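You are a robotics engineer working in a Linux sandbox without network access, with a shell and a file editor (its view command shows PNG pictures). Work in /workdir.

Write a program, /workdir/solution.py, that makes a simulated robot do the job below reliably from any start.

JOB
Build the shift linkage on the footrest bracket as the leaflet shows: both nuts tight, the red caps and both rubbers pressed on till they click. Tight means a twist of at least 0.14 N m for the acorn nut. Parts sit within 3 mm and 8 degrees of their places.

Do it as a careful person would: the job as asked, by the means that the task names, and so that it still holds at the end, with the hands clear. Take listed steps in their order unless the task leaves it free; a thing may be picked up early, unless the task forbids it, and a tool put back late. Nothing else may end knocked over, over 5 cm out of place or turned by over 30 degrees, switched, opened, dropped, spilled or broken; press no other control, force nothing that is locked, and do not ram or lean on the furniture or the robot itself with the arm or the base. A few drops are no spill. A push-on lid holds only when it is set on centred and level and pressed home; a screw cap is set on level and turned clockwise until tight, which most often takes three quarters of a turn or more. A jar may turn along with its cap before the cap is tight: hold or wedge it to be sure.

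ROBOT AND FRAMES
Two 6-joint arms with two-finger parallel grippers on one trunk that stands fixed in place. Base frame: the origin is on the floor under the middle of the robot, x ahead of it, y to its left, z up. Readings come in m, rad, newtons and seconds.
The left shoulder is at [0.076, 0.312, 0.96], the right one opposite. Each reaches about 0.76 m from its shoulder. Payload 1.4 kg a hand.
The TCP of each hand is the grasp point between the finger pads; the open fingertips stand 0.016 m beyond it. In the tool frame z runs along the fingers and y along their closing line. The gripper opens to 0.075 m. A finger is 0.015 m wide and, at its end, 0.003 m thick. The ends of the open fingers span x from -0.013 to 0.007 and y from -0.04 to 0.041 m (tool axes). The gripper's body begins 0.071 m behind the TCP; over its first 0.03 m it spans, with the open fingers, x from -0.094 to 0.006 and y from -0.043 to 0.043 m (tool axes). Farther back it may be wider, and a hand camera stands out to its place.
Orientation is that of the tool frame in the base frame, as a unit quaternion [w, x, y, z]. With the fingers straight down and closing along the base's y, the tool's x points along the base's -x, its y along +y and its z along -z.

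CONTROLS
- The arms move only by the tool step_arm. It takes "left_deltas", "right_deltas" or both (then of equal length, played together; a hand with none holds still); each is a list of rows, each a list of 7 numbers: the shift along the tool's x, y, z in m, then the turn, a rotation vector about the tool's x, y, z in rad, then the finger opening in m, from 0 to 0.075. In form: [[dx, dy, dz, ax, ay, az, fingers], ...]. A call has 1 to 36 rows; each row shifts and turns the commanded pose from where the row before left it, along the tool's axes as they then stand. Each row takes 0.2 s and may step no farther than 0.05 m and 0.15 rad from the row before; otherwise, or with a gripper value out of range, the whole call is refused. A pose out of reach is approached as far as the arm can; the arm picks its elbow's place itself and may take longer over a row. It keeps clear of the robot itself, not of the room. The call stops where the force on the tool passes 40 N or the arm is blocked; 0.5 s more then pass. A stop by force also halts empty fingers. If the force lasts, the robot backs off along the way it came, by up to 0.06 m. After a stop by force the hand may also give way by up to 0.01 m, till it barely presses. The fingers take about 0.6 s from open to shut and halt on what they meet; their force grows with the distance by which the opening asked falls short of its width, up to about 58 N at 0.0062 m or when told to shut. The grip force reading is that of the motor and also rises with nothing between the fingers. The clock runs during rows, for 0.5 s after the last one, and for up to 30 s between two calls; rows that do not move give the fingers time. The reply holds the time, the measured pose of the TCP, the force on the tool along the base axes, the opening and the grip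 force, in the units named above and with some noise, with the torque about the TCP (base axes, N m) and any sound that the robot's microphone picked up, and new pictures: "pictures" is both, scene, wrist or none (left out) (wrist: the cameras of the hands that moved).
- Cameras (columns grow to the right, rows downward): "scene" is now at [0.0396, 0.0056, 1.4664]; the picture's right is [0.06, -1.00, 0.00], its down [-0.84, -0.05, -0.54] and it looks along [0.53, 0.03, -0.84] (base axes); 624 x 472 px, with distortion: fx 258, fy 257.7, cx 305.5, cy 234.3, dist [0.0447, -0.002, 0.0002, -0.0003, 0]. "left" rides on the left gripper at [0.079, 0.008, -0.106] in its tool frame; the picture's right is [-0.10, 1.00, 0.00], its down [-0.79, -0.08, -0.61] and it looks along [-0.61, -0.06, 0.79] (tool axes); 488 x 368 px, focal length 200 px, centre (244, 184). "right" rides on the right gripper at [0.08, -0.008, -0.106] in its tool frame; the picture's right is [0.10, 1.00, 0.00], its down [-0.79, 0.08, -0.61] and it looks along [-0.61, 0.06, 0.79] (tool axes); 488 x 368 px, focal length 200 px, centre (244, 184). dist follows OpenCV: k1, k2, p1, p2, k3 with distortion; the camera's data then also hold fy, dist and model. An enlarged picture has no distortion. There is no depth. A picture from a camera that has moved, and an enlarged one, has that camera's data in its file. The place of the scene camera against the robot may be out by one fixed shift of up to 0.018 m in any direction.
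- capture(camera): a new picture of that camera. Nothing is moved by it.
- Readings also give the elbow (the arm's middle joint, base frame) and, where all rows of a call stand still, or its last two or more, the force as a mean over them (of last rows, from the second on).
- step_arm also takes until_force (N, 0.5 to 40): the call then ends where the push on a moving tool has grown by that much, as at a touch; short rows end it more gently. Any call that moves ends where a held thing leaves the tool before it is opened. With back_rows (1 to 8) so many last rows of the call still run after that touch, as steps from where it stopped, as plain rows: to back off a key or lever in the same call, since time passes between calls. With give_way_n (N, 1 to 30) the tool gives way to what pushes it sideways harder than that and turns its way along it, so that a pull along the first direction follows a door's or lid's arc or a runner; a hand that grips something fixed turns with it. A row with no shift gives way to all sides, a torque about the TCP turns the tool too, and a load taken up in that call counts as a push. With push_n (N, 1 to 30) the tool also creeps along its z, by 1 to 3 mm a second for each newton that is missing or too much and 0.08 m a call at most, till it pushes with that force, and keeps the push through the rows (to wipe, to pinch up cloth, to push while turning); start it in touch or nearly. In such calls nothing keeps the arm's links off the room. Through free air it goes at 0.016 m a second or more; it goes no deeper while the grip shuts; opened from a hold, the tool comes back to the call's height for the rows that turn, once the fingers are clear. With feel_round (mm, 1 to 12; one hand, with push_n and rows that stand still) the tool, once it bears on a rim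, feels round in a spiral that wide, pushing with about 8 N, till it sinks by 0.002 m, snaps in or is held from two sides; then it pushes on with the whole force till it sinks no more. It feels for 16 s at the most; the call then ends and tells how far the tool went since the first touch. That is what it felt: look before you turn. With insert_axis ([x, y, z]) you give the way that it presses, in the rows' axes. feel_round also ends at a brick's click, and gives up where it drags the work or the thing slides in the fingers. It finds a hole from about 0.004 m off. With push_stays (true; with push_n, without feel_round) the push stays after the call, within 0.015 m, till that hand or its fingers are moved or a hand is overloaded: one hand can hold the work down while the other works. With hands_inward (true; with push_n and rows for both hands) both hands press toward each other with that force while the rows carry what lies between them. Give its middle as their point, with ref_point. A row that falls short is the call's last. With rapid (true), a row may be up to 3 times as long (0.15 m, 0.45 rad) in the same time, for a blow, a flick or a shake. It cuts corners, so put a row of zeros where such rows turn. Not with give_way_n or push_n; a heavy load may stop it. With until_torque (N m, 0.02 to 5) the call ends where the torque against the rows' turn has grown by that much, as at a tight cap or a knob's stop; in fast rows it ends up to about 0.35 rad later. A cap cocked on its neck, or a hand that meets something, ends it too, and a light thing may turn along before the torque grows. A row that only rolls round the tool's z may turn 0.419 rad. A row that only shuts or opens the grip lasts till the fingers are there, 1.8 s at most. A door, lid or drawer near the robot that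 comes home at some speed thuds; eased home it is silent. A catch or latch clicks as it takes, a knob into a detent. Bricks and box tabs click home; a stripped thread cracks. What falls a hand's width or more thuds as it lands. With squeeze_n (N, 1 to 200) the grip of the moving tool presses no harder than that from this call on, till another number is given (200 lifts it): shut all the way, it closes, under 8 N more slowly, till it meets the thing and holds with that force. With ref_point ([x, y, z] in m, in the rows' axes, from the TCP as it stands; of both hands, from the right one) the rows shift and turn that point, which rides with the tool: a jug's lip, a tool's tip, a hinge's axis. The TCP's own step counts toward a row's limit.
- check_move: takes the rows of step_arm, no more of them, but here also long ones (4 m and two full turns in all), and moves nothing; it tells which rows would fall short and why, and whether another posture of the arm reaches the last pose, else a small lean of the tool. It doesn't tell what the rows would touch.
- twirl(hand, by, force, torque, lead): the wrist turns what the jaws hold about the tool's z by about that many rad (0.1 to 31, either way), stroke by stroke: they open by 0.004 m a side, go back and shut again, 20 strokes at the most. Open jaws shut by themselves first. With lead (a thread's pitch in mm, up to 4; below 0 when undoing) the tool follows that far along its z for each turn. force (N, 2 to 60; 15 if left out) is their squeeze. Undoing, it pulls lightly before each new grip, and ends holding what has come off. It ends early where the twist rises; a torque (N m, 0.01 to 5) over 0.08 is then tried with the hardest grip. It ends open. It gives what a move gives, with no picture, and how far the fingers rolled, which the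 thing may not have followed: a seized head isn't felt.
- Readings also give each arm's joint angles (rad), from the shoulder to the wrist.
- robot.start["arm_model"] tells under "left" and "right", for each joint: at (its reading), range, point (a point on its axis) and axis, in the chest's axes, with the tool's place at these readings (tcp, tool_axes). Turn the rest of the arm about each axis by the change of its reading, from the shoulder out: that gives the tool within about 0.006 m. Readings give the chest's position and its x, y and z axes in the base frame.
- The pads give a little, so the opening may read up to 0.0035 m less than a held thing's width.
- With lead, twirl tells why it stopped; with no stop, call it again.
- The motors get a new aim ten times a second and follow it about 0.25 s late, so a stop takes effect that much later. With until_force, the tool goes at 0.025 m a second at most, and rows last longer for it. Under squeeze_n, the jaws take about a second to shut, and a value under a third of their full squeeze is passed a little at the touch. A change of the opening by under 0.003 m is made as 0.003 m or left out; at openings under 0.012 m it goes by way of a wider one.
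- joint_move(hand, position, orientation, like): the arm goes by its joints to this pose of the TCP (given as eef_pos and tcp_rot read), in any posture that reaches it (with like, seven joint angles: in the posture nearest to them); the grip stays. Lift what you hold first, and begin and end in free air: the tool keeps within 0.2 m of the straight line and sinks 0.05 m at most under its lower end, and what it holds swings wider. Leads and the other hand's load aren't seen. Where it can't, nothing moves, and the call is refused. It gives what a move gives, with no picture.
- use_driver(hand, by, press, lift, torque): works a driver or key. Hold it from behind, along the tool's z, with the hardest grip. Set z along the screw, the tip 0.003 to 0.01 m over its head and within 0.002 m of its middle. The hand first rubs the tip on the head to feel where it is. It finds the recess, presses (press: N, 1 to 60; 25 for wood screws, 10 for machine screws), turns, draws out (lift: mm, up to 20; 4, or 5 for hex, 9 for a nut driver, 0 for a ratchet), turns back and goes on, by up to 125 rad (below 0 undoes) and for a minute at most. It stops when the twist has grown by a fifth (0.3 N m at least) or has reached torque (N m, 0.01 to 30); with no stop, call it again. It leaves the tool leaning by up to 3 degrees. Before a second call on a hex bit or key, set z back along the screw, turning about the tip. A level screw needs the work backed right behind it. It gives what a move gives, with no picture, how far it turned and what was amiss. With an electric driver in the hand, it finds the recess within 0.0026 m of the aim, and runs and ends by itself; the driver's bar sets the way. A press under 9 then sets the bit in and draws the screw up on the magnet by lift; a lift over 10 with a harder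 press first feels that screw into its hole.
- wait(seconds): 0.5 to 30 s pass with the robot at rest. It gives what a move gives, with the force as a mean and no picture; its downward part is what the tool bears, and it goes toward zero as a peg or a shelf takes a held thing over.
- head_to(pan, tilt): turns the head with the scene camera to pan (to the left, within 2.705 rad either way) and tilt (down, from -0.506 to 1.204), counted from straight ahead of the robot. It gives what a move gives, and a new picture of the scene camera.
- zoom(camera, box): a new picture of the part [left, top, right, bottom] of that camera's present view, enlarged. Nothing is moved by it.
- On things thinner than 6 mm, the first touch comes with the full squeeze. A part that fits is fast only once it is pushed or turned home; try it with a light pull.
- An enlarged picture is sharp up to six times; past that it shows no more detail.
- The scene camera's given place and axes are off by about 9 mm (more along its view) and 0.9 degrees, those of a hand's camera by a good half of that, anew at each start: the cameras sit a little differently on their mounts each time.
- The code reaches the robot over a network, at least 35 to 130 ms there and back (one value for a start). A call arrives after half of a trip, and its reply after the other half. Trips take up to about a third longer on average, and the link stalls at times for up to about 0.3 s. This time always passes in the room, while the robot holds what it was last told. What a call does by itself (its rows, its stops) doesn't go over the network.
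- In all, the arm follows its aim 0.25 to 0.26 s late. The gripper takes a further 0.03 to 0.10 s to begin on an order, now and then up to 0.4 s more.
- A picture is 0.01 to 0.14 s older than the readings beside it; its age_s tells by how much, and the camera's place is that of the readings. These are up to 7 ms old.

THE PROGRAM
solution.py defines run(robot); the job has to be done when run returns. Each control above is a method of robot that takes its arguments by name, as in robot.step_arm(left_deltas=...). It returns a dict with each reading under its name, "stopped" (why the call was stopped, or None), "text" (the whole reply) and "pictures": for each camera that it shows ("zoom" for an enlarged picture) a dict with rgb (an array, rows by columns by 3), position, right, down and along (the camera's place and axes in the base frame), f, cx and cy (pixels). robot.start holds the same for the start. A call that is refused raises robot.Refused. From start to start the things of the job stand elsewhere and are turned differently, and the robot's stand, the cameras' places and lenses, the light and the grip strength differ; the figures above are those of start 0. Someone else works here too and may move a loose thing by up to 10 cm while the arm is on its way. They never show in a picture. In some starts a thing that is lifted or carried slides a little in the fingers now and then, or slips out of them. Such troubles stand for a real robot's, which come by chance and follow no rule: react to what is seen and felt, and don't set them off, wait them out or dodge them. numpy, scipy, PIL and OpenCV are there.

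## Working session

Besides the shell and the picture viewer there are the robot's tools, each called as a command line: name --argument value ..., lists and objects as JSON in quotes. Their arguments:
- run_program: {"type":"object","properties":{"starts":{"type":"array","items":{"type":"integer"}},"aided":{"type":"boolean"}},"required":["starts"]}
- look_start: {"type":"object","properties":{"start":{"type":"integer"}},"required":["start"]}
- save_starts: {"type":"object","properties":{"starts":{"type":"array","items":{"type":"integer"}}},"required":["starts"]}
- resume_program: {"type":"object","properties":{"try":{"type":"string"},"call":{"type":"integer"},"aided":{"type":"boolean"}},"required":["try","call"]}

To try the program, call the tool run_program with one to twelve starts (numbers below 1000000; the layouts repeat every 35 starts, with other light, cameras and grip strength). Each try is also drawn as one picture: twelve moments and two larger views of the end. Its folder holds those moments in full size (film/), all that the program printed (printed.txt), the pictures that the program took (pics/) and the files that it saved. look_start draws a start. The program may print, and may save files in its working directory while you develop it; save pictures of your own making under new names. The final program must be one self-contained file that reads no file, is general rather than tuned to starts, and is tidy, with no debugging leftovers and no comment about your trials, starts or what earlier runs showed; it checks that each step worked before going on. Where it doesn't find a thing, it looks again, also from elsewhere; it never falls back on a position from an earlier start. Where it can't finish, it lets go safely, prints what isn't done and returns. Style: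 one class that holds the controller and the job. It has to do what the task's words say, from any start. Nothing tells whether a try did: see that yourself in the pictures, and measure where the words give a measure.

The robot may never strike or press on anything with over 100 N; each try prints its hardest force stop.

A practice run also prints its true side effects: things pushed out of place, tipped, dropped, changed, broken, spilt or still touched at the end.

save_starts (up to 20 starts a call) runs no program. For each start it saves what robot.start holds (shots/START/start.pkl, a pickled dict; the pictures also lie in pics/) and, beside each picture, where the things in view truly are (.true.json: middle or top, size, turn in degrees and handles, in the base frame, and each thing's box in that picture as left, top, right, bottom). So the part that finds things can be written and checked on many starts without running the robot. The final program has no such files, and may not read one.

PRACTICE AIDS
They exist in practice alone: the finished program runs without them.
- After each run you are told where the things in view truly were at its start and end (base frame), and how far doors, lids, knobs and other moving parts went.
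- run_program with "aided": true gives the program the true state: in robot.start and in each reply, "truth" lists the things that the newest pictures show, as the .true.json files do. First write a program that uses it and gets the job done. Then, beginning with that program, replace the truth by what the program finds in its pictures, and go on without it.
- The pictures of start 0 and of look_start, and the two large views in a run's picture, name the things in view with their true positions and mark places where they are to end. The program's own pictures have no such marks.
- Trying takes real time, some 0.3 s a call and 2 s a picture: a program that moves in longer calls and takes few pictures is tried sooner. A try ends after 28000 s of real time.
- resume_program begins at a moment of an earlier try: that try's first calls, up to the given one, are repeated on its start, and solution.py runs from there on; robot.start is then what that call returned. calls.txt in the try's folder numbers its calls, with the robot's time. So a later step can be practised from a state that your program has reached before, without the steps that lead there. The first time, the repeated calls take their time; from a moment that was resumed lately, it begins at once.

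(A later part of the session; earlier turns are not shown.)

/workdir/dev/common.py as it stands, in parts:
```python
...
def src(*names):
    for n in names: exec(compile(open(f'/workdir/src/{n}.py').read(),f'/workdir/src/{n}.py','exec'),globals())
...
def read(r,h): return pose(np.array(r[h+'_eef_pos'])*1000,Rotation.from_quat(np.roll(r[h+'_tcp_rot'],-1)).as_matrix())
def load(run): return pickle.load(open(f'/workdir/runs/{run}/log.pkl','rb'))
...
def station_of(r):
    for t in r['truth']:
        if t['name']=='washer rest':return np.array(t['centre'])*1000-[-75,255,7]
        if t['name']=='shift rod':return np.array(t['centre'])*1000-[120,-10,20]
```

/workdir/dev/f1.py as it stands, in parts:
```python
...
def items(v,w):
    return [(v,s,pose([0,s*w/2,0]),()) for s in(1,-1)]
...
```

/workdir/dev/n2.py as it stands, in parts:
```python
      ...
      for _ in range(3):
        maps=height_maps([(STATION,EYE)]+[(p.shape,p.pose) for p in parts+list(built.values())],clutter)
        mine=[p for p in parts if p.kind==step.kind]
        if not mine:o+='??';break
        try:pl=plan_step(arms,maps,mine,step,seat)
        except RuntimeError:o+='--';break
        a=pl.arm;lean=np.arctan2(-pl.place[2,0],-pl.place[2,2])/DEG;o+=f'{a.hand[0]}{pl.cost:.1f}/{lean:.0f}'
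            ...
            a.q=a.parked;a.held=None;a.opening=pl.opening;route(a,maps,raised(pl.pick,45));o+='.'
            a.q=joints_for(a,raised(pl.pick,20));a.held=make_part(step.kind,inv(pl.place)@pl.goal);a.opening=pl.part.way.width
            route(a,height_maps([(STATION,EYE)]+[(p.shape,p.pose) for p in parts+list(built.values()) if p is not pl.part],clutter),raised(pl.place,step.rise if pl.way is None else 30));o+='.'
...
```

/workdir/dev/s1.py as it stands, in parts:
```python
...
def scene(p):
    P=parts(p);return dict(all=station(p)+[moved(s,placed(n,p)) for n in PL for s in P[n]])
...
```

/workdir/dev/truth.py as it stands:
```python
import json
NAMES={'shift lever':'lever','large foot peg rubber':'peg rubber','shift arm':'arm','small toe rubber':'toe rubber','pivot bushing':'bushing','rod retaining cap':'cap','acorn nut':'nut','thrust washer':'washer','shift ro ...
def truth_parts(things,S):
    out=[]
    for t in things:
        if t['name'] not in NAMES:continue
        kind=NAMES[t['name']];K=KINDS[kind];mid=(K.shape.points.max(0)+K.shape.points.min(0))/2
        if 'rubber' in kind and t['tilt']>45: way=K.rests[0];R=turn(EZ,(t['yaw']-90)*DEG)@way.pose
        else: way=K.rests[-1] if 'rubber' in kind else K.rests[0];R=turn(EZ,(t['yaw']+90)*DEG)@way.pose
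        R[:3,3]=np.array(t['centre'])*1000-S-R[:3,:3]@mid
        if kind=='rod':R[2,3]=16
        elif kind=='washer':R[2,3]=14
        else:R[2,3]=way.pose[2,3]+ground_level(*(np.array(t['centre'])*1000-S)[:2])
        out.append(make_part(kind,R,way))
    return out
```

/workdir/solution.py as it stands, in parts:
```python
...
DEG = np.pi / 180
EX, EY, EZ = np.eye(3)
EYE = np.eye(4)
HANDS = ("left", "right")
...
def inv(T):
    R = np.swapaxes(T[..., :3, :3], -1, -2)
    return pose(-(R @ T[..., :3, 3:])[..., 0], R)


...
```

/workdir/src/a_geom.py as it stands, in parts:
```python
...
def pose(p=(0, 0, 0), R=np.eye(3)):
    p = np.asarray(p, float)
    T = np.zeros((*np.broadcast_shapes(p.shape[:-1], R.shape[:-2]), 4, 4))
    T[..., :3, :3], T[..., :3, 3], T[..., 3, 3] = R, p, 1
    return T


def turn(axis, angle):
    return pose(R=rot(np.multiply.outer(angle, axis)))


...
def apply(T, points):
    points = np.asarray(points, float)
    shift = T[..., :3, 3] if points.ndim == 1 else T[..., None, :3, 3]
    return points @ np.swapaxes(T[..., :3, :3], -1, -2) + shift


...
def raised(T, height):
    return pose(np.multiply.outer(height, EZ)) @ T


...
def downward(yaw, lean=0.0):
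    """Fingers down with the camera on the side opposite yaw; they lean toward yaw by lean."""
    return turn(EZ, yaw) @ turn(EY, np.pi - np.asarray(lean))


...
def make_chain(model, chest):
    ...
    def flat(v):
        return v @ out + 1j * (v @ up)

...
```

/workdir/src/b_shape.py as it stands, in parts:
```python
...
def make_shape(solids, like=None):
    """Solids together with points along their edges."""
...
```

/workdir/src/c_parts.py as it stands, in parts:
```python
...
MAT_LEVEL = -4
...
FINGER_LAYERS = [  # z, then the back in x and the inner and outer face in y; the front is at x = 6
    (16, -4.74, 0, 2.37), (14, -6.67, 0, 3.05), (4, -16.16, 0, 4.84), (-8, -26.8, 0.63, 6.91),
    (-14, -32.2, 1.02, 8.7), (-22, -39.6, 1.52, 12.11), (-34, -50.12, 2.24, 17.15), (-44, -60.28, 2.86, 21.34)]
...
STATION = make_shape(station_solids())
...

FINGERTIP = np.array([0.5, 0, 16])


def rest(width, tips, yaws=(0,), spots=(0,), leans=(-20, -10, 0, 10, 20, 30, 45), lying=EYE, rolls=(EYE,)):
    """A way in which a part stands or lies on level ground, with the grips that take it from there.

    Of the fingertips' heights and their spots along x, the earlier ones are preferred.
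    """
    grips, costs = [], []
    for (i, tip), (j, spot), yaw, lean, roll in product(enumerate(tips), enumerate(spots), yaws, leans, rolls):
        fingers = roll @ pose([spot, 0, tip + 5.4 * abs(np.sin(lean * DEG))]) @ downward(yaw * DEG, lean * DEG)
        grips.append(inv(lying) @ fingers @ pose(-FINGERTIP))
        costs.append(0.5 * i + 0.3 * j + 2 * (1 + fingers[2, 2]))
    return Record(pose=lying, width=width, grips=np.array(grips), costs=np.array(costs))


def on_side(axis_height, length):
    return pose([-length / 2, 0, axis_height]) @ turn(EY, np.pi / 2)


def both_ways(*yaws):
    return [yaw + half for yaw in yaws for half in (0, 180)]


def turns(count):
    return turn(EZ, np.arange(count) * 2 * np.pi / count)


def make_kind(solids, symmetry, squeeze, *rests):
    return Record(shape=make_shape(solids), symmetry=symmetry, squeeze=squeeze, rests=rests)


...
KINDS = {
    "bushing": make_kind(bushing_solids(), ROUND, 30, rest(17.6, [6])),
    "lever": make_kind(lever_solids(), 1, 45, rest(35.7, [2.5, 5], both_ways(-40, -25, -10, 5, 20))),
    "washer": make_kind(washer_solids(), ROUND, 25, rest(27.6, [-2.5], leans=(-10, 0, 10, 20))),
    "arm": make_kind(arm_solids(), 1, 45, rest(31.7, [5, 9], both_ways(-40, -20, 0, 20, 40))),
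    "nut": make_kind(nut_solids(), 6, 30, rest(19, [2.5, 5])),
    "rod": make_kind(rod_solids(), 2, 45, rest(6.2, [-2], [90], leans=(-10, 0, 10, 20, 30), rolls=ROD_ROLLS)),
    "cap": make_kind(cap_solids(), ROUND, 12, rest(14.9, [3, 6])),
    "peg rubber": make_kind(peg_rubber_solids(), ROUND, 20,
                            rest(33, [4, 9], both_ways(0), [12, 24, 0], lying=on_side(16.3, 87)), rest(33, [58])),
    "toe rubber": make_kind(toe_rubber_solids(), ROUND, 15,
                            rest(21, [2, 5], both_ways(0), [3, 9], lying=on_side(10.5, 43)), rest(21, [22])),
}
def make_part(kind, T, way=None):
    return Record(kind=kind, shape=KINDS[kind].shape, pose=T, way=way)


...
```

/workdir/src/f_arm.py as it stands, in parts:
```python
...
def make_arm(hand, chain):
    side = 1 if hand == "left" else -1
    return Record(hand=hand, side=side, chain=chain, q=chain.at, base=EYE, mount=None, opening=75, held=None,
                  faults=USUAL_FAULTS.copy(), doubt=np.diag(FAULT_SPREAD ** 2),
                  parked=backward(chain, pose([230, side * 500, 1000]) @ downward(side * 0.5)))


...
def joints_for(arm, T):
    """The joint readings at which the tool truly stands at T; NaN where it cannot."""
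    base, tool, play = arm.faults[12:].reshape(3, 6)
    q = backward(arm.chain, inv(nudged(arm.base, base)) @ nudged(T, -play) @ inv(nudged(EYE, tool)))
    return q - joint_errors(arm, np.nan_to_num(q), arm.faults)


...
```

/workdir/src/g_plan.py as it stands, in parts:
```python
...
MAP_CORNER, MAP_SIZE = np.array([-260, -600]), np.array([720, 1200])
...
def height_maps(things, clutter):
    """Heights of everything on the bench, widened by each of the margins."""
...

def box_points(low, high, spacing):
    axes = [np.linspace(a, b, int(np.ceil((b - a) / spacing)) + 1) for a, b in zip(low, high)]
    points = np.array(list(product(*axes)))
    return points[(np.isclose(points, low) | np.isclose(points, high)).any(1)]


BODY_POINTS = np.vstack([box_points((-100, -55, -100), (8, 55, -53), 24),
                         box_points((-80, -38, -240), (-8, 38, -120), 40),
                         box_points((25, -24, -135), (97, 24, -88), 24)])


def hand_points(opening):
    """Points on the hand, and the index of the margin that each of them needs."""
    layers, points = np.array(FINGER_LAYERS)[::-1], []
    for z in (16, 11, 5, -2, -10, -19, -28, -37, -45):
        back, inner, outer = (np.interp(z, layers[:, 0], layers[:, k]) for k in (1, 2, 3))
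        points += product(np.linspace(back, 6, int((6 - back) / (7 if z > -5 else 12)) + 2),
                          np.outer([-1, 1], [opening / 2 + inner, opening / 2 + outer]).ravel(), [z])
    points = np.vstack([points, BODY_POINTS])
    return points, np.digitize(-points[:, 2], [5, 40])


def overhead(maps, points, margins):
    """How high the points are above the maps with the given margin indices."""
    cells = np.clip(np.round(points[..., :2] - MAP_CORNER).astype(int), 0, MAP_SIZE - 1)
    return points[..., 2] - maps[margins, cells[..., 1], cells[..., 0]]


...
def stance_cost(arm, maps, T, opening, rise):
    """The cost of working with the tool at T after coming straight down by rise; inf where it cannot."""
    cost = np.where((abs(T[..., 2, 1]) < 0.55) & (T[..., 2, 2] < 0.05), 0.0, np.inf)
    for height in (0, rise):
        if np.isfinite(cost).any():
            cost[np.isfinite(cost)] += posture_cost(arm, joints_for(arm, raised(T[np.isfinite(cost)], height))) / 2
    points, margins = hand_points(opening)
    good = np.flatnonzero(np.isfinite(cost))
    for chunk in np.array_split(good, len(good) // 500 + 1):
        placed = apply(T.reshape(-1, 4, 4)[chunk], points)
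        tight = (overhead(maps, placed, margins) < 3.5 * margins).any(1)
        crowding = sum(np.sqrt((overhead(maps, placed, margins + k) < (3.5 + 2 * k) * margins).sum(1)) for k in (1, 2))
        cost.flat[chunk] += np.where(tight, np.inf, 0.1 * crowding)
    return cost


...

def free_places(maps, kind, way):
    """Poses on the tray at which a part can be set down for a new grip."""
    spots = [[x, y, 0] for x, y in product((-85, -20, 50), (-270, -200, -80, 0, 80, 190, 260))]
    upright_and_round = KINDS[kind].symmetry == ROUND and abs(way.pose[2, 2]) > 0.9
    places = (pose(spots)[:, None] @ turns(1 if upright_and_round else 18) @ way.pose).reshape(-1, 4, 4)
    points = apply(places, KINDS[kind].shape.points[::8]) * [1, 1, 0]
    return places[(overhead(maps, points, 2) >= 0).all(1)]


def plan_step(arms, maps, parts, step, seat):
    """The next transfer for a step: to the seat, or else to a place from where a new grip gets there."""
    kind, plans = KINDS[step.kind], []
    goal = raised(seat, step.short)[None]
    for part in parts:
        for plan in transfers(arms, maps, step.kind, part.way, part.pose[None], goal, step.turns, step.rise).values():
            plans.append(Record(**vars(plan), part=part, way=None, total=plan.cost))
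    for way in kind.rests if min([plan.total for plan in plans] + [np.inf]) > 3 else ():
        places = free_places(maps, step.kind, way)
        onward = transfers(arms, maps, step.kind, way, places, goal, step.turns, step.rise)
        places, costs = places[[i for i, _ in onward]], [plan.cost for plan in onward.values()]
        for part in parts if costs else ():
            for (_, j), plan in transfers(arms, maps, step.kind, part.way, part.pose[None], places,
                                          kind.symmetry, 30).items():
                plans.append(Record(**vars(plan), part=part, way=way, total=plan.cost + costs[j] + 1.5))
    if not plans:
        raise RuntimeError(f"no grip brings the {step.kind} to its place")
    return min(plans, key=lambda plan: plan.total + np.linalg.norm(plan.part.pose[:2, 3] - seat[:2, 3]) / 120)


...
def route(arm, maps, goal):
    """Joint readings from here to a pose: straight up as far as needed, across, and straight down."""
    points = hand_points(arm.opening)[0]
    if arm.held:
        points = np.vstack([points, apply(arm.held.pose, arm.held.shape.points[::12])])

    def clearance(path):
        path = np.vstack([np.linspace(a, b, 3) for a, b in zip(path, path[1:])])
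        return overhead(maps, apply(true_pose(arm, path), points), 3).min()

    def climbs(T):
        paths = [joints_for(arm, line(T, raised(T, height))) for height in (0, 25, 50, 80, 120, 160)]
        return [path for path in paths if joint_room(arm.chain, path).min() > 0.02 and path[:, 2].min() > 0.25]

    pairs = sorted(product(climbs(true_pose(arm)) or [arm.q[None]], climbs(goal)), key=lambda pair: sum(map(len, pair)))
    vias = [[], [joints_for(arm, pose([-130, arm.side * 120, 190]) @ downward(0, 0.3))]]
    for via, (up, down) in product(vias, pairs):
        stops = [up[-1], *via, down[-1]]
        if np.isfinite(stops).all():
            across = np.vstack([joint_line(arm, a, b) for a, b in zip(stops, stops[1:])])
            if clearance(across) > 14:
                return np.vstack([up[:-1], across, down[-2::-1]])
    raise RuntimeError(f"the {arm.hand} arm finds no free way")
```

```bash
cd /workdir; python3 - <<'E'
s=open('src/c_parts.py').read()
s=s.replace("leans=(-20, -10, 0, 10, 20, 30, 45), lying=EYE, rolls=(EYE,)):","leans=(-20, -10, 0, 10, 20, 30, 38, 45), lying=EYE, rolls=(EYE,)):")
s=s.replace('''    return Record(pose=lying, width=width, grips=np.array(grips), costs=np.array(costs))
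''','''    return Record(pose=lying, widths=np.full(len(grips), width), grips=np.array(grips), costs=np.array(costs))


def joined(a, b):
    """One rest with the grips of two; those of the second are a last resort."""
    return Record(pose=a.pose, widths=np.r_[a.widths, b.widths], grips=np.vstack([a.grips, b.grips]),
                  costs=np.r_[a.costs, b.costs + 1.5])
''')
s=s.replace('''                            rest(21, [2, 5], both_ways(0), [3, 9], lying=on_side(10.5, 43)), rest(21, [22])),''','''                            joined(rest(21, [2, 5], both_ways(0), [3, 9], lying=on_side(10.5, 43)),
                                   rest(43, [2, 6, 9], both_ways(90), lying=on_side(10.5, 43))), rest(21, [22])),''')
open('src/c_parts.py','w').write(s)
s=open('src/g_plan.py').read()
s=s.replace('''box_points((25, -24, -135), (97, 24, -88), 24)])''','''apply(pose([79.5, 0, -106]) @ turn(EY, -0.66), box_points((-60, -21, -14), (13, 21, 13), 22))])''')
a=s.index('def hand_points');b=s.index('def overhead')
s=s[:a]+'''def finger_points():
    layers, points = np.array(FINGER_LAYERS)[::-1], []
    for z in (16, 11, 5, -2, -10, -19, -28, -37, -45):
        back, inner, outer = (np.interp(z, layers[:, 0], layers[:, k]) for k in (1, 2, 3))
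        points += product(np.linspace(back, 6, int((6 - back) / (7 if z > -5 else 12)) + 2),
                          np.outer([-1, 1], [inner + 0.01, outer]).ravel(), [z])
    return np.array(points)


HAND_POINTS = np.vstack([finger_points(), BODY_POINTS])
HAND_MARGINS = np.digitize(-HAND_POINTS[:, 2], [5, 40])


def hand_points(opening):
    outward = np.sign(HAND_POINTS[:, 1:2]) * (HAND_POINTS[:, 2:] > -50) * EY
    return HAND_POINTS + np.multiply.outer(opening, outward) / 2


'''+s[b:]
a=s.index('    points, margins = hand_points(opening)');b=s.index('def free_places')
s=s[:a]+'''    good, opening = np.flatnonzero(np.isfinite(cost)), np.broadcast_to(opening, cost.shape)
    for chunk in np.array_split(good, len(good) // 500 + 1):
        placed = apply(T.reshape(-1, 4, 4)[chunk], hand_points(opening.flat[chunk]))
        close = [(overhead(maps, placed, HAND_MARGINS + k) < (3.5 + 2 * k) * HAND_MARGINS).sum(1) for k in range(3)]
        cost.flat[chunk] += np.where(close[0], np.inf, 0.1 * np.sqrt(close[1:]).sum(0))
    return cost


def best_turns(arm, maps, places, symmetry, grips, widths, gaps, rise):
    """For each place of a part and each grip: the least cost, with its tool pose and opening."""
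    T = places[:, None, None] @ turns(symmetry) @ grips[:, None]
    cost = np.array([stance_cost(arm, maps, T, widths[:, None] + extra, rise) + 0.8 * k for k, extra in enumerate(gaps)])
    best = cost.min(0).argmin(-1)[..., None]
    cost = np.take_along_axis(cost, best[None], -1)[..., 0]
    return Record(cost=cost.min(0), opening=widths + np.array(gaps)[cost.argmin(0)],
                  tool=np.take_along_axis(T, best[..., None, None], 2)[:, :, 0])


def transfers(arms, maps, kind, way, starts, goals, goal_symmetry, rise):
    """The cheapest way to carry a part from each start to each goal in one grip."""
    plans = {}
    for arm in arms:
        pick = best_turns(arm, maps, starts, KINDS[kind].symmetry, way.grips, way.widths, (15, 8), 45)
        usable = np.flatnonzero(np.isfinite(pick.cost).any(0))
        if len(usable):
            place = best_turns(arm, maps, goals, goal_symmetry, way.grips[usable], way.widths[usable], (8,), rise)
            cost = (pick.cost + way.costs)[:, None, usable] + place.cost
            for (i, j), k in np.ndenumerate(cost.argmin(-1)):
                if cost[i, j, k] < (plans[i, j].cost if (i, j) in plans else np.inf):
                    plans[i, j] = Record(cost=cost[i, j, k], arm=arm, width=way.widths[usable[k]],
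                                         opening=pick.opening[i, usable[k]], pick=pick.tool[i, usable[k]],
                                         place=place.tool[j, k], goal=place.tool[j, k] @ inv(way.grips[usable[k]]))
    return plans


'''+s[b:]
s=s.replace("hand_points(arm.opening)[0]","hand_points(arm.opening)")
open('src/g_plan.py','w').write(s)
E
sed -i 's/pl.part.way.width/pl.width/' dev/n2.py
export OMP_NUM_THREADS=1; python3 dev/n2.py 0 > tmp/o0 & python3 dev/n2.py 1 > tmp/o1; wait; cat tmp/o0 tmp/o1 | sort -n | grep -e '--\|NOWAY'
python3 - <<'E'
exec(open('/workdir/dev/common.py').read());src('c_parts','e_find','f_arm','g_plan','h_steps')
exec(open('/workdir/dev/truth.py').read())
for n,kind in((6,'rod'),):
    st=pickle.load(open(f'/workdir/shots/{n}/start.pkl','rb'));th=json.load(open(glob.glob(f'/workdir/shots/{n}/pics/*scene.true.json')[0]))['things']
    S=station_of({'truth':th});arms=[make_arm(h,make_chain(st['arm_model'][h],np.array(st['chest position']))) for h in HANDS]
    for a in arms:a.base=pose(-S)
    parts=truth_parts(th,S)
    clutter=np.full(MAP_SIZE[::-1],MAT_LEVEL,np.int16);clutter[:]=np.clip((np.arange(720)-260-230)*1.75,-4,270)
    maps=height_maps([(STATION,EYE)]+[(p.shape,p.pose) for p in parts],clutter);flat=maps*0-100
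    for p in parts:
      if p.kind==kind:
        for a in arms:
          for P in(p.pose,pose([-50,-30,38])):
            print(a.hand,best_turns(a,maps,P[None],2,p.way.grips,p.way.widths,(8,),45).cost.reshape(5,-1))
E
```

```text
0 [515.  80.] bus:l0.5/10 lev:l0.4/30 was:l0.0/0 arm:r0.8/20 nut:l0.3/0 nut:r0.3/20 rod:l1.3/-0 cap:l0.5/38 cap:r0.0/0 peg:-- toe:r0.4/10r1.2/70 12.2
6 [515.  30.] bus:l0.5/-20 lev:l0.4/30 was:l0.1/0 arm:r0.3/20 nut:l0.2/-10 nut:r0.6/20 rod:-- cap:r0.2/20 cap:l1.5/45 peg:r1.3/45r0.9/70 toe:r0.8/38r1.0/70 14.4
9 [515.  30.] bus:l0.2/-10 lev:l0.4/30 was:l0.1/0 arm:r0.1/20 nut:l0.5/10 nut:r0.5/38 rod:-- cap:r0.4/20 cap:-- peg:r0.9/80 toe:r1.9/-10r1.0/70 11.6
17 [515.  30.] bus:l0.5/-10 lev:l0.1/20l0.7/30 was:l0.1/0 arm:r1.0/30 nut:l0.3/10 nut:r0.4/0 rod:-- cap:r0.2/20 cap:?? peg:r0.9/80 toe:r1.8/0r1.0/70 11.5
left [[inf inf inf inf inf inf inf inf inf]
 [inf inf inf inf inf inf inf inf inf]
 [inf inf inf inf inf inf inf inf inf]
 [inf inf inf inf inf inf inf inf inf]
 [inf inf inf inf inf inf inf inf inf]]
left [[ inf  inf  inf  inf  inf  inf 0.04 0.    inf]
 [ inf  inf  inf  inf  inf 0.03 0.   0.    inf]
 [ inf  inf  inf  inf 0.09 0.   0.   0.    inf]
 [ inf  inf  inf 0.43 0.   0.   0.   0.    inf]
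 [ inf  inf  inf 0.01 0.   0.   0.   0.    inf]]
right [[inf inf inf inf inf inf inf inf inf]
 [inf inf inf inf inf inf inf inf inf]
 [inf inf inf inf inf inf inf inf inf]
 [inf inf inf inf inf inf inf inf inf]
 [inf inf inf inf inf inf inf inf inf]]
right [[ inf 0.   0.04  inf  inf  inf  inf  inf  inf]
 [ inf 0.   0.   0.04  inf  inf  inf  inf  inf]
 [ inf 0.   0.   0.   0.09  inf  inf  inf  inf]
 [ inf 0.   0.   0.   0.   0.43  inf  inf  inf]
 [ inf 0.   0.   0.   0.   0.01  inf  inf  inf]]
```

```bash
cd /workdir; python3 - <<'E'
s=open('src/g_plan.py').read()
a=s.index('def box_points');b=s.index('def overhead')
hand=s[a:b];s=s[:a]+s[b:]
s=s.replace("(abs(T[..., 2, 1]) < 0.55)","(abs(T[..., 2, 1]) < 0.7)")
s=s.replace('''def plan_step(arms, maps, parts, step, seat):
    """The next transfer for a step: to the seat, or else to a place from where a new grip gets there."""
    kind, plans = KINDS[step.kind], []
    goal = raised(seat, step.short)[None]
    for part in parts:
        for plan in transfers(arms, maps, step.kind, part.way, part.pose[None], goal, step.turns, step.rise).values():
            plans.append(Record(**vars(plan), part=part, way=None, total=plan.cost))
    for way in kind.rests if min([plan.total for plan in plans] + [np.inf]) > 3 else ():
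        places = free_places(maps, step.kind, way)
        onward = transfers(arms, maps, step.kind, way, places, goal, step.turns, step.rise)
        places, costs = places[[i for i, _ in onward]], [plan.cost for plan in onward.values()]
        for part in parts if costs else ():
            for (_, j), plan in transfers(arms, maps, step.kind, part.way, part.pose[None], places,
                                          kind.symmetry, 30).items():
                plans.append(Record(**vars(plan), part=part, way=way, total=plan.cost + costs[j] + 1.5))
    if not plans:
        raise RuntimeError(f"no grip brings the {step.kind} to its place")
    return min(plans, key=lambda plan: plan.total + np.linalg.norm(plan.part.pose[:2, 3] - seat[:2, 3]) / 120)
''','''def plan_step(arms, maps, part, step, seat):
    """The next transfer for a step: to the seat, or else to a place from where a new grip gets there."""
    kind, start, goal = KINDS[part.kind], part.pose[None], raised(seat, step.short)[None]
    plans = [Record(**vars(plan), way=None, total=plan.cost)
             for plan in transfers(arms, maps, kind, part.way, start, goal, step.turns, step.rise).values()]
    for way in () if plans and plans[0].cost < 3 else kind.rests:
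        places = free_places(maps, kind, way)
        onward = transfers(arms, maps, kind, way, places, goal, step.turns, step.rise)
        if onward:
            places, costs = places[[i for i, _ in onward]], [plan.cost for plan in onward.values()]
            for (_, j), plan in transfers(arms, maps, kind, part.way, start, places, kind.symmetry, 30).items():
                plans.append(Record(**vars(plan), way=way, total=plan.cost + costs[j] + 1.5))
    if not plans:
        raise RuntimeError(f"no grip brings the {part.kind} to its place")
    return min(plans, key=lambda plan: plan.total)
''')
s=s.replace("KINDS[kind].symmetry","kind.symmetry").replace("KINDS[kind].shape","kind.shape")
open('src/g_plan.py','w').write(s)
s=open('src/c_parts.py').read()
s=s.replace('FINGERTIP = np',hand+'FINGERTIP = np')
s=s.replace('''    return Record(shape=make_shape(solids), symmetry=symmetry, squeeze=squeeze, rests=rests)
''','''    """A kind of part; grips in which the open hand would touch it are left out."""
    shape = make_shape(solids)
    for way in rests:
        points = apply(way.grips, hand_points(way.widths + 10))
        free = np.all([(points @ s.faces.T - s.offsets > 3).any(-1).all(-1) for s in shape.solids], 0)
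        way.grips, way.widths, way.costs = way.grips[free], way.widths[free], way.costs[free]
    return Record(shape=shape, symmetry=symmetry, squeeze=squeeze, rests=rests)
''')
s=s.replace("rest(33, [4, 9], both","rest(33, [4, 9, 12], both")
open('src/c_parts.py','w').write(s)
s=open('dev/n2.py').read()
s=s.replace("        maps=height_maps([(STATION,EYE)]+[(p.shape,p.pose) for p in parts+list(built.values())],clutter)\n","")
s=s.replace("        try:pl=plan_step(arms,maps,mine,step,seat)\n","""        part=min(mine,key=lambda p:np.linalg.norm(p.pose[:2,3]-seat[:2,3]))
        maps=height_maps([(STATION,EYE)]+[(p.shape,p.pose) for p in parts+list(built.values()) if p is not part],clutter)
        try:pl=plan_step(arms,maps,part,step,seat);pl.part=part
""")
open('dev/n2.py','w').write(s)
E
export OMP_NUM_THREADS=1; python3 dev/n2.py 0 > tmp/o0 & python3 dev/n2.py 1 > tmp/o1; wait; cat tmp/o0 tmp/o1 | sort -n
python3 - <<'E'
exec(open('/workdir/dev/common.py').read());src('c_parts','e_find','f_arm','g_plan','h_steps')
print({k:[len(w.grips) for w in K.rests] for k,K in KINDS.items()})
E
```

```text
0 [515.  80.] bus:-- lev:l0.4/30 was:l0.0/0 arm:r0.7/20 nut:l0.0/0 nut:r0.7/0 rod:l1.1/-0 cap:-- cap:-- peg:r2.0/80 toe:r0.0/0r0.6/70 11.0
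1 [415.  80.] bus:-- lev:l0.2/-10 was:l0.0/0 arm:r0.2/20 nut:l0.2/0 nut:r0.0/0 rod:l0.2/-10 cap:-- cap:-- peg:r0.5/0l0.1/-70 toe:r1.5/-10r0.2/70 17.1
2 [465. 130.] bus:-- lev:l0.4/30 was:l0.0/0 arm:r0.1/20 nut:l0.2/0 nut:r0.3/0 rod:l0.3/-10 cap:-- cap:-- peg:r0.8/80 toe:r1.8/70 1.0
3 [465.  80.] bus:-- lev:l0.4/30 was:l0.0/0 arm:r0.9/20 nut:l0.0/0 nut:r0.3/0 rod:l0.4/-10 cap:-- cap:-- peg:r0.0/-10l0.1/-70 toe:r0.0/0r0.4/70 15.3
4 [515.  80.] bus:-- lev:l0.4/30 was:l0.0/0 arm:r0.0/10r0.1/20 nut:l0.3/0 nut:r0.7/0 rod:l1.1/-0 cap:-- cap:-- peg:r0.3/30r0.2/80 toe:r1.3/10r0.6/70 14.9
5 [415. 130.] bus:-- lev:l0.1/-10 was:l0.0/0 arm:l0.1/20 nut:l0.0/0 nut:r0.2/0 rod:l0.1/-10 cap:-- cap:-- peg:r0.1/20l0.1/-70 toe:l1.3/-45 6.7
6 [515.  30.] bus:-- lev:l0.4/30 was:l0.1/0 arm:r0.1/20 nut:l0.1/0 nut:r0.8/0 rod:-- cap:-- cap:-- peg:r0.6/-52l0.2/20 toe:r0.5/38r0.5/70 16.3
7 [415.  80.] bus:-- lev:l0.2/-10 was:l0.0/0 arm:r0.0/0 nut:l0.0/0 nut:r0.0/0 rod:l0.2/-10 cap:-- cap:-- peg:r1.2/80 toe:r0.2/70 1.1
8 [515.  80.] bus:-- lev:l0.4/30 was:l0.0/0 arm:r0.0/0r0.1/20 nut:r0.4/0l0.0/0 nut:?? rod:l1.1/-0 cap:-- cap:-- peg:r0.0/10r0.2/80 toe:r0.1/20r0.6/70 14.4
9 [515.  30.] bus:-- lev:l0.4/30 was:l0.1/0 arm:r0.1/20 nut:l0.5/0 nut:-- rod:-- cap:-- cap:-- peg:r0.4/80 toe:r1.5/0r0.5/70 9.9
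10 [465.  80.] bus:-- lev:l0.4/30 was:l0.0/0 arm:r0.0/10 nut:l0.0/0 nut:r0.0/0 rod:l0.4/-10 cap:-- cap:-- peg:r1.6/80 toe:r0.0/10r0.4/70 11.0
11 [465. 180.] bus:-- lev:l0.1/10l0.2/-10 was:l0.0/0 arm:r0.3/30 nut:l0.2/0 nut:-- rod:l0.1/-10 cap:-- cap:-- peg:r0.8/80 toe:l0.4/38r0.6/70 11.5
12 [465. 130.] bus:-- lev:l0.0/10l0.4/30 was:l0.0/0 arm:r0.2/20 nut:l0.0/0 nut:r0.2/0 rod:l0.3/-10 cap:-- cap:-- peg:r0.5/0l0.1/-70 toe:r0.7/38r0.4/70 17.0
13 [415.  80.] bus:-- lev:l0.2/-10 was:l0.0/0 arm:r0.0/0 nut:l0.0/0 nut:r0.0/0 rod:l0.2/-10 cap:-- cap:-- peg:r0.6/45 toe:r1.8/70 1.0
14 [465.  80.] bus:-- lev:l0.7/38 was:l0.0/0 arm:r0.0/10 nut:l0.0/0 nut:r0.0/0 rod:l0.4/-10 cap:-- cap:-- peg:r0.1/20r0.2/80 toe:r0.1/20l0.1/20 14.4
15 [465. -20.] bus:-- lev:l0.0/10l0.4/30 was:l0.0/0 arm:r0.5/0 nut:l0.0/0 nut:-- rod:r0.6/30 cap:-- cap:-- peg:r1.1/80 toe:r1.7/-45 1.5
16 [465. 180.] bus:-- lev:l0.2/-10 was:l0.0/0 arm:l0.0/0 nut:l0.0/0 nut:r0.2/0l0.0/0 rod:l0.1/-10 cap:-- cap:-- peg:l0.1/-70 toe:r0.1/20r0.6/70 12.3
17 [515.  30.] bus:-- lev:l0.1/20l0.4/30 was:l0.1/0 arm:r0.9/45 nut:l0.4/0 nut:r0.2/0 rod:-- cap:-- cap:-- peg:r0.5/80 toe:r1.7/0r0.5/70 10.2
18 [465.  80.] bus:-- lev:l0.4/30 was:l0.0/0 arm:r0.0/10 nut:l0.0/0 nut:r0.0/0 rod:l0.4/-10 cap:-- cap:-- peg:r0.4/30l0.1/-70 toe:r1.5/20r0.4/70 15.9
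19 [465. -20.] bus:-- lev:l0.0/0l0.4/30 was:l0.0/0 arm:r0.0/0 nut:l0.1/0 nut:r0.9/0 rod:r0.6/30 cap:-- cap:-- peg:r0.4/10r0.2/80 toe:r1.0/70 5.5
{'bushing': [0], 'lever': [132], 'washer': [4], 'arm': [130], 'nut': [1], 'rod': [45], 'cap': [0], 'peg rubber': [133, 7], 'toe rubber': [96, 2]}
```

```bash
cd /workdir; python3 - <<'E'
s=open('src/c_parts.py').read()
s=s.replace('''        free = np.all([(points @ s.faces.T - s.offsets > 3).any(-1).all(-1) for s in shape.solids], 0)
''','''        free = np.all([(points @ s.faces.T - s.offsets > 2).any(-1)
                       | (np.linalg.norm(points - s.middle, axis=-1) > s.radius + 2) for s in shape.solids], (0, 2))
''')
s=s.replace("rest(17.6, [6])","rest(17.6, [6.5])")
open('src/c_parts.py','w').write(s)
E
python3 - <<'E'
exec(open('/workdir/dev/common.py').read());src('c_parts','e_find','f_arm','g_plan','h_steps')
print({k:[len(w.grips) for w in K.rests] for k,K in KINDS.items()})
exec(open('/workdir/dev/truth.py').read())
for n,kind in((6,'rod'),):
    st=pickle.load(open(f'/workdir/shots/{n}/start.pkl','rb'));th=json.load(open(glob.glob(f'/workdir/shots/{n}/pics/*scene.true.json')[0]))['things']
    S=station_of({'truth':th});arms=[make_arm(h,make_chain(st['arm_model'][h],np.array(st['chest position']))) for h in HANDS]
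    for a in arms:a.base=pose(-S)
    parts=truth_parts(th,S)
    clutter=np.full(MAP_SIZE[::-1],MAT_LEVEL,np.int16);clutter[:]=np.clip((np.arange(720)-260-230)*1.75,-4,270)
    maps=height_maps([(STATION,EYE)]+[(p.shape,p.pose) for p in parts if p.kind!='rod'],clutter);flat=maps*0-100
    for p in parts:
      if p.kind==kind:
        a=arms[0]
        for m in(maps,flat):print(a.hand,best_turns(a,m,p.pose[None],2,p.way.grips,p.way.widths,(8,),45).cost.reshape(5,-1))
        T=p.pose@p.way.grips.reshape(5,9,4,4)[4,7];print(T,joints_for(a,T));T=p.pose@turn(EZ,np.pi)@p.way.grips.reshape(5,9,4,4)[4,7];print(T,joints_for(a,T))
        P=apply(T,hand_points(14));o=overhead(maps,P,HAND_MARGINS)-3.5*HAND_MARGINS;print(np.c_[HAND_POINTS,P,o][o<0])
E
```

```text
{'bushing': [8], 'lever': [145], 'washer': [4], 'arm': [140], 'nut': [16], 'rod': [45], 'cap': [16], 'peg rubber': [144, 8], 'toe rubber': [112, 8]}
left [[ inf  inf  inf  inf  inf  inf  inf  inf  inf]
 [ inf  inf  inf  inf  inf  inf  inf  inf  inf]
 [ inf  inf  inf  inf  inf  inf  inf 0.58  inf]
 [ inf  inf  inf  inf  inf  inf  inf 0.17  inf]
 [ inf  inf  inf  inf  inf  inf 0.4  0.14  inf]]
left [[0.25 0.33  inf  inf  inf  inf  inf  inf  inf]
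 [0.44 0.57  inf  inf  inf  inf  inf  inf 0.21]
 [ inf  inf  inf  inf  inf  inf  inf 0.44 0.  ]
 [ inf  inf  inf  inf  inf  inf  inf 0.03 0.  ]
 [ inf  inf  inf  inf  inf  inf 0.4  0.   0.  ]]
[[ -0.25  -0.87  -0.43 125.4 ]
 [ -0.87   0.     0.5  -17.57]
 [ -0.43   0.5   -0.75  29.36]
 [  0.     0.     0.     1.  ]] [0.46  nan  nan  nan 1.83 1.98]
[[  0.25   0.87   0.43 114.6 ]
 [  0.87  -0.    -0.5   -2.43]
 [ -0.43   0.5   -0.75  29.36]
 [  0.     0.     0.     1.  ]] [ 0.44  1.12  1.07  0.25  1.3  -1.18]
[]
```

```bash
cd /workdir; export OMP_NUM_THREADS=1; python3 dev/n2.py 0 > tmp/o0 & python3 dev/n2.py 1 > tmp/o1; wait; cat tmp/o0 tmp/o1 | sort -n | grep -e '--\|NOWAY'
python3 - <<'E'
exec(open('/workdir/dev/common.py').read());src('c_parts','e_find','f_arm','g_plan','h_steps')
exec(open('/workdir/dev/truth.py').read())
n=6
st=pickle.load(open(f'/workdir/shots/{n}/start.pkl','rb'));th=json.load(open(glob.glob(f'/workdir/shots/{n}/pics/*scene.true.json')[0]))['things']
S=station_of({'truth':th});arms=[make_arm(h,make_chain(st['arm_model'][h],np.array(st['chest position']))) for h in HANDS]
for a in arms:a.base=pose(-S)
clutter=np.full(MAP_SIZE[::-1],MAT_LEVEL,np.int16)
maps=height_maps([(STATION,EYE)]+[(KINDS[s.kind].shape,s.seat) for s in STEPS[:6]],clutter);w=KINDS['rod'].rests[0];a=arms[0]
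print(best_turns(a,maps,pose([-50,-30,38])[None],2,w.grips,w.widths,(8,),36).cost.reshape(5,-1))
T=pose([-50,-30,38])@turn(EZ,np.pi)@w.grips.reshape(5,9,4,4)[4,7]
P=apply(T,hand_points(14));o=overhead(maps,P,HAND_MARGINS)-3.5*HAND_MARGINS;print(np.c_[HAND_POINTS,P,o][o<0])
E
```

```text
6 [515.  30.] bus:l0.2/-10 lev:l0.4/30 was:l0.1/0 arm:r0.1/20 nut:l0.0/-10 nut:r0.4/20 rod:-- cap:l1.5/45 cap:r0.0/0 peg:r3.0/70 toe:r0.5/38r0.5/70 12.4
9 [515.  30.] bus:l0.2/-10 lev:l0.4/30 was:l0.1/0 arm:r0.1/20 nut:l0.3/-10 nut:r0.4/38 rod:-- cap:-- cap:r0.2/0 peg:r0.4/80 toe:r1.5/0r0.5/70 13.0
17 [515.  30.] bus:l0.2/-10 lev:l0.1/20l0.4/30 was:l0.1/0 arm:r0.9/38 nut:l0.3/10 nut:r0.0/-10 rod:-- cap:r0.2/20 cap:?? peg:r0.5/80 toe:r1.7/0r0.5/70 12.5
[[ inf  inf  inf  inf  inf  inf 0.03 0.   0.  ]
 [ inf  inf  inf  inf  inf 0.03 0.   0.   0.  ]
 [ inf  inf  inf  inf 0.07 0.   0.   0.   0.  ]
 [ inf  inf  inf 0.33 0.   0.   0.   0.   0.  ]
 [ inf  inf  inf 0.   0.   0.   0.   0.   0.  ]]
[]
```

```bash
cd /workdir; python3 - <<'E'
s=open('src/c_parts.py').read()
s=s.replace("FINGERTIP = np.array([0.5, 0, 16])\n\n\n","")
s=s.replace("spots=(0,), leans","spots=((0, 0),), leans")
s=s.replace('''        fingers = roll @ pose([spot, 0, tip + 5.4 * abs(np.sin(lean * DEG))]) @ downward(yaw * DEG, lean * DEG)
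        grips.append(inv(lying) @ fingers @ pose(-FINGERTIP))
''','''        fingers = roll @ pose([*spot, tip + 0.8 * bool(lean)]) @ downward(yaw * DEG, lean * DEG)
        grips.append(inv(lying) @ fingers @ pose([-0.5 - 7 * np.sin(lean * DEG), 0, -16]))
''')
s=s.replace("and their spots along x,","and their spots,")
s=s.replace("[12, 24, 0], lying","[(12, 0), (24, 0), (0, 0)], lying").replace("[3, 9], lying","[(3, 0), (9, 0)], lying")
s=s.replace("[90], leans=(-10, 0, 10, 20, 30), rolls","[90], [(0, 0), (0, 18), (0, -18), (0, 34), (0, -34)],\n                                               leans=(-10, 0, 10, 20, 30), rolls")
s=s.replace("rest(14.9, [3, 6])","rest(14.9, [3, 5.5, 7.5])")
open('src/c_parts.py','w').write(s)
E
export OMP_NUM_THREADS=1; python3 dev/n2.py 0 > tmp/o0 & python3 dev/n2.py 1 > tmp/o1; wait; cat tmp/o0 tmp/o1 | sort -n | grep -e '--\|NOWAY\|^6\|^9'; sed -n '/^def box_points/,$p' src/c_parts.py | tail -45
```

```text
6 [515.  30.] bus:l0.2/-10 lev:l0.4/38 was:l0.1/0 arm:r0.1/20 nut:l0.0/-10 nut:r0.8/0 rod:l1.3/20 cap:l1.1/45 cap:r0.0/0 peg:r2.9/70 toe:r0.5/38r0.6/70 11.4
9 [515.  30.] bus:l0.2/-10 lev:l0.4/38 was:l0.1/0 arm:r0.1/20 nut:l0.3/-10 nut:r0.4/38 rod:l1.3/20 cap:l1.2/45 cap:r0.2/0 peg:r0.4/80 toe:r1.0/-10r0.6/70 11.5
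    return [yaw + half for yaw in yaws for half in (0, 180)]


def turns(count):
    return turn(EZ, np.arange(count) * 2 * np.pi / count)


def make_kind(solids, symmetry, squeeze, *rests):
    """A kind of part; grips in which the open hand would touch it are left out."""
    shape = make_shape(solids)
    for way in rests:
        points = apply(way.grips, hand_points(way.widths + 10))
        free = np.all([(points @ s.faces.T - s.offsets > 2).any(-1)
                       | (np.linalg.norm(points - s.middle, axis=-1) > s.radius + 2) for s in shape.solids], (0, 2))
        way.grips, way.widths, way.costs = way.grips[free], way.widths[free], way.costs[free]
    return Record(shape=shape, symmetry=symmetry, squeeze=squeeze, rests=rests)


ROUND = 24
ROD_ROLLS = pose([0, 0, 4]) @ turn(EY, np.arange(-40, 41, 10) * DEG) @ pose([0, 0, -4])
KINDS = {
    "bushing": make_kind(bushing_solids(), ROUND, 30, rest(17.6, [6.5])),
    "lever": make_kind(lever_solids(), 1, 45, rest(35.7, [2.5, 5], both_ways(-40, -25, -10, 5, 20))),
    "washer": make_kind(washer_solids(), ROUND, 25, rest(27.6, [-2.5], leans=(-10, 0, 10, 20))),
    "arm": make_kind(arm_solids(), 1, 45, rest(31.7, [5, 9], both_ways(-40, -20, 0, 20, 40))),
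    "nut": make_kind(nut_solids(), 6, 30, rest(19, [2.5, 5])),
    "rod": make_kind(rod_solids(), 2, 45, rest(6.2, [-2], [90], [(0, 0), (0, 18), (0, -18), (0, 34), (0, -34)],
                                               leans=(-10, 0, 10, 20, 30), rolls=ROD_ROLLS)),
    "cap": make_kind(cap_solids(), ROUND, 12, rest(14.9, [3, 5.5, 7.5])),
    "peg rubber": make_kind(peg_rubber_solids(), ROUND, 20,
                            rest(33, [4, 9, 12], both_ways(0), [(12, 0), (24, 0), (0, 0)], lying=on_side(16.3, 87)), rest(33, [58])),
    "toe rubber": make_kind(toe_rubber_solids(), ROUND, 15,
                            joined(rest(21, [2, 5], both_ways(0), [(3, 0), (9, 0)], lying=on_side(10.5, 43)),
                                   rest(43, [2, 6, 9], both_ways(90), lying=on_side(10.5, 43))), rest(21, [22])),
}


def make_part(kind, T, way=None):
    return Record(kind=kind, shape=KINDS[kind].shape, pose=T, way=way)


def ground_level(x, y):
    return 0 if TRAY[0] < x < TRAY[1] and TRAY[2] < y < TRAY[3] else MAT_LEVEL
```

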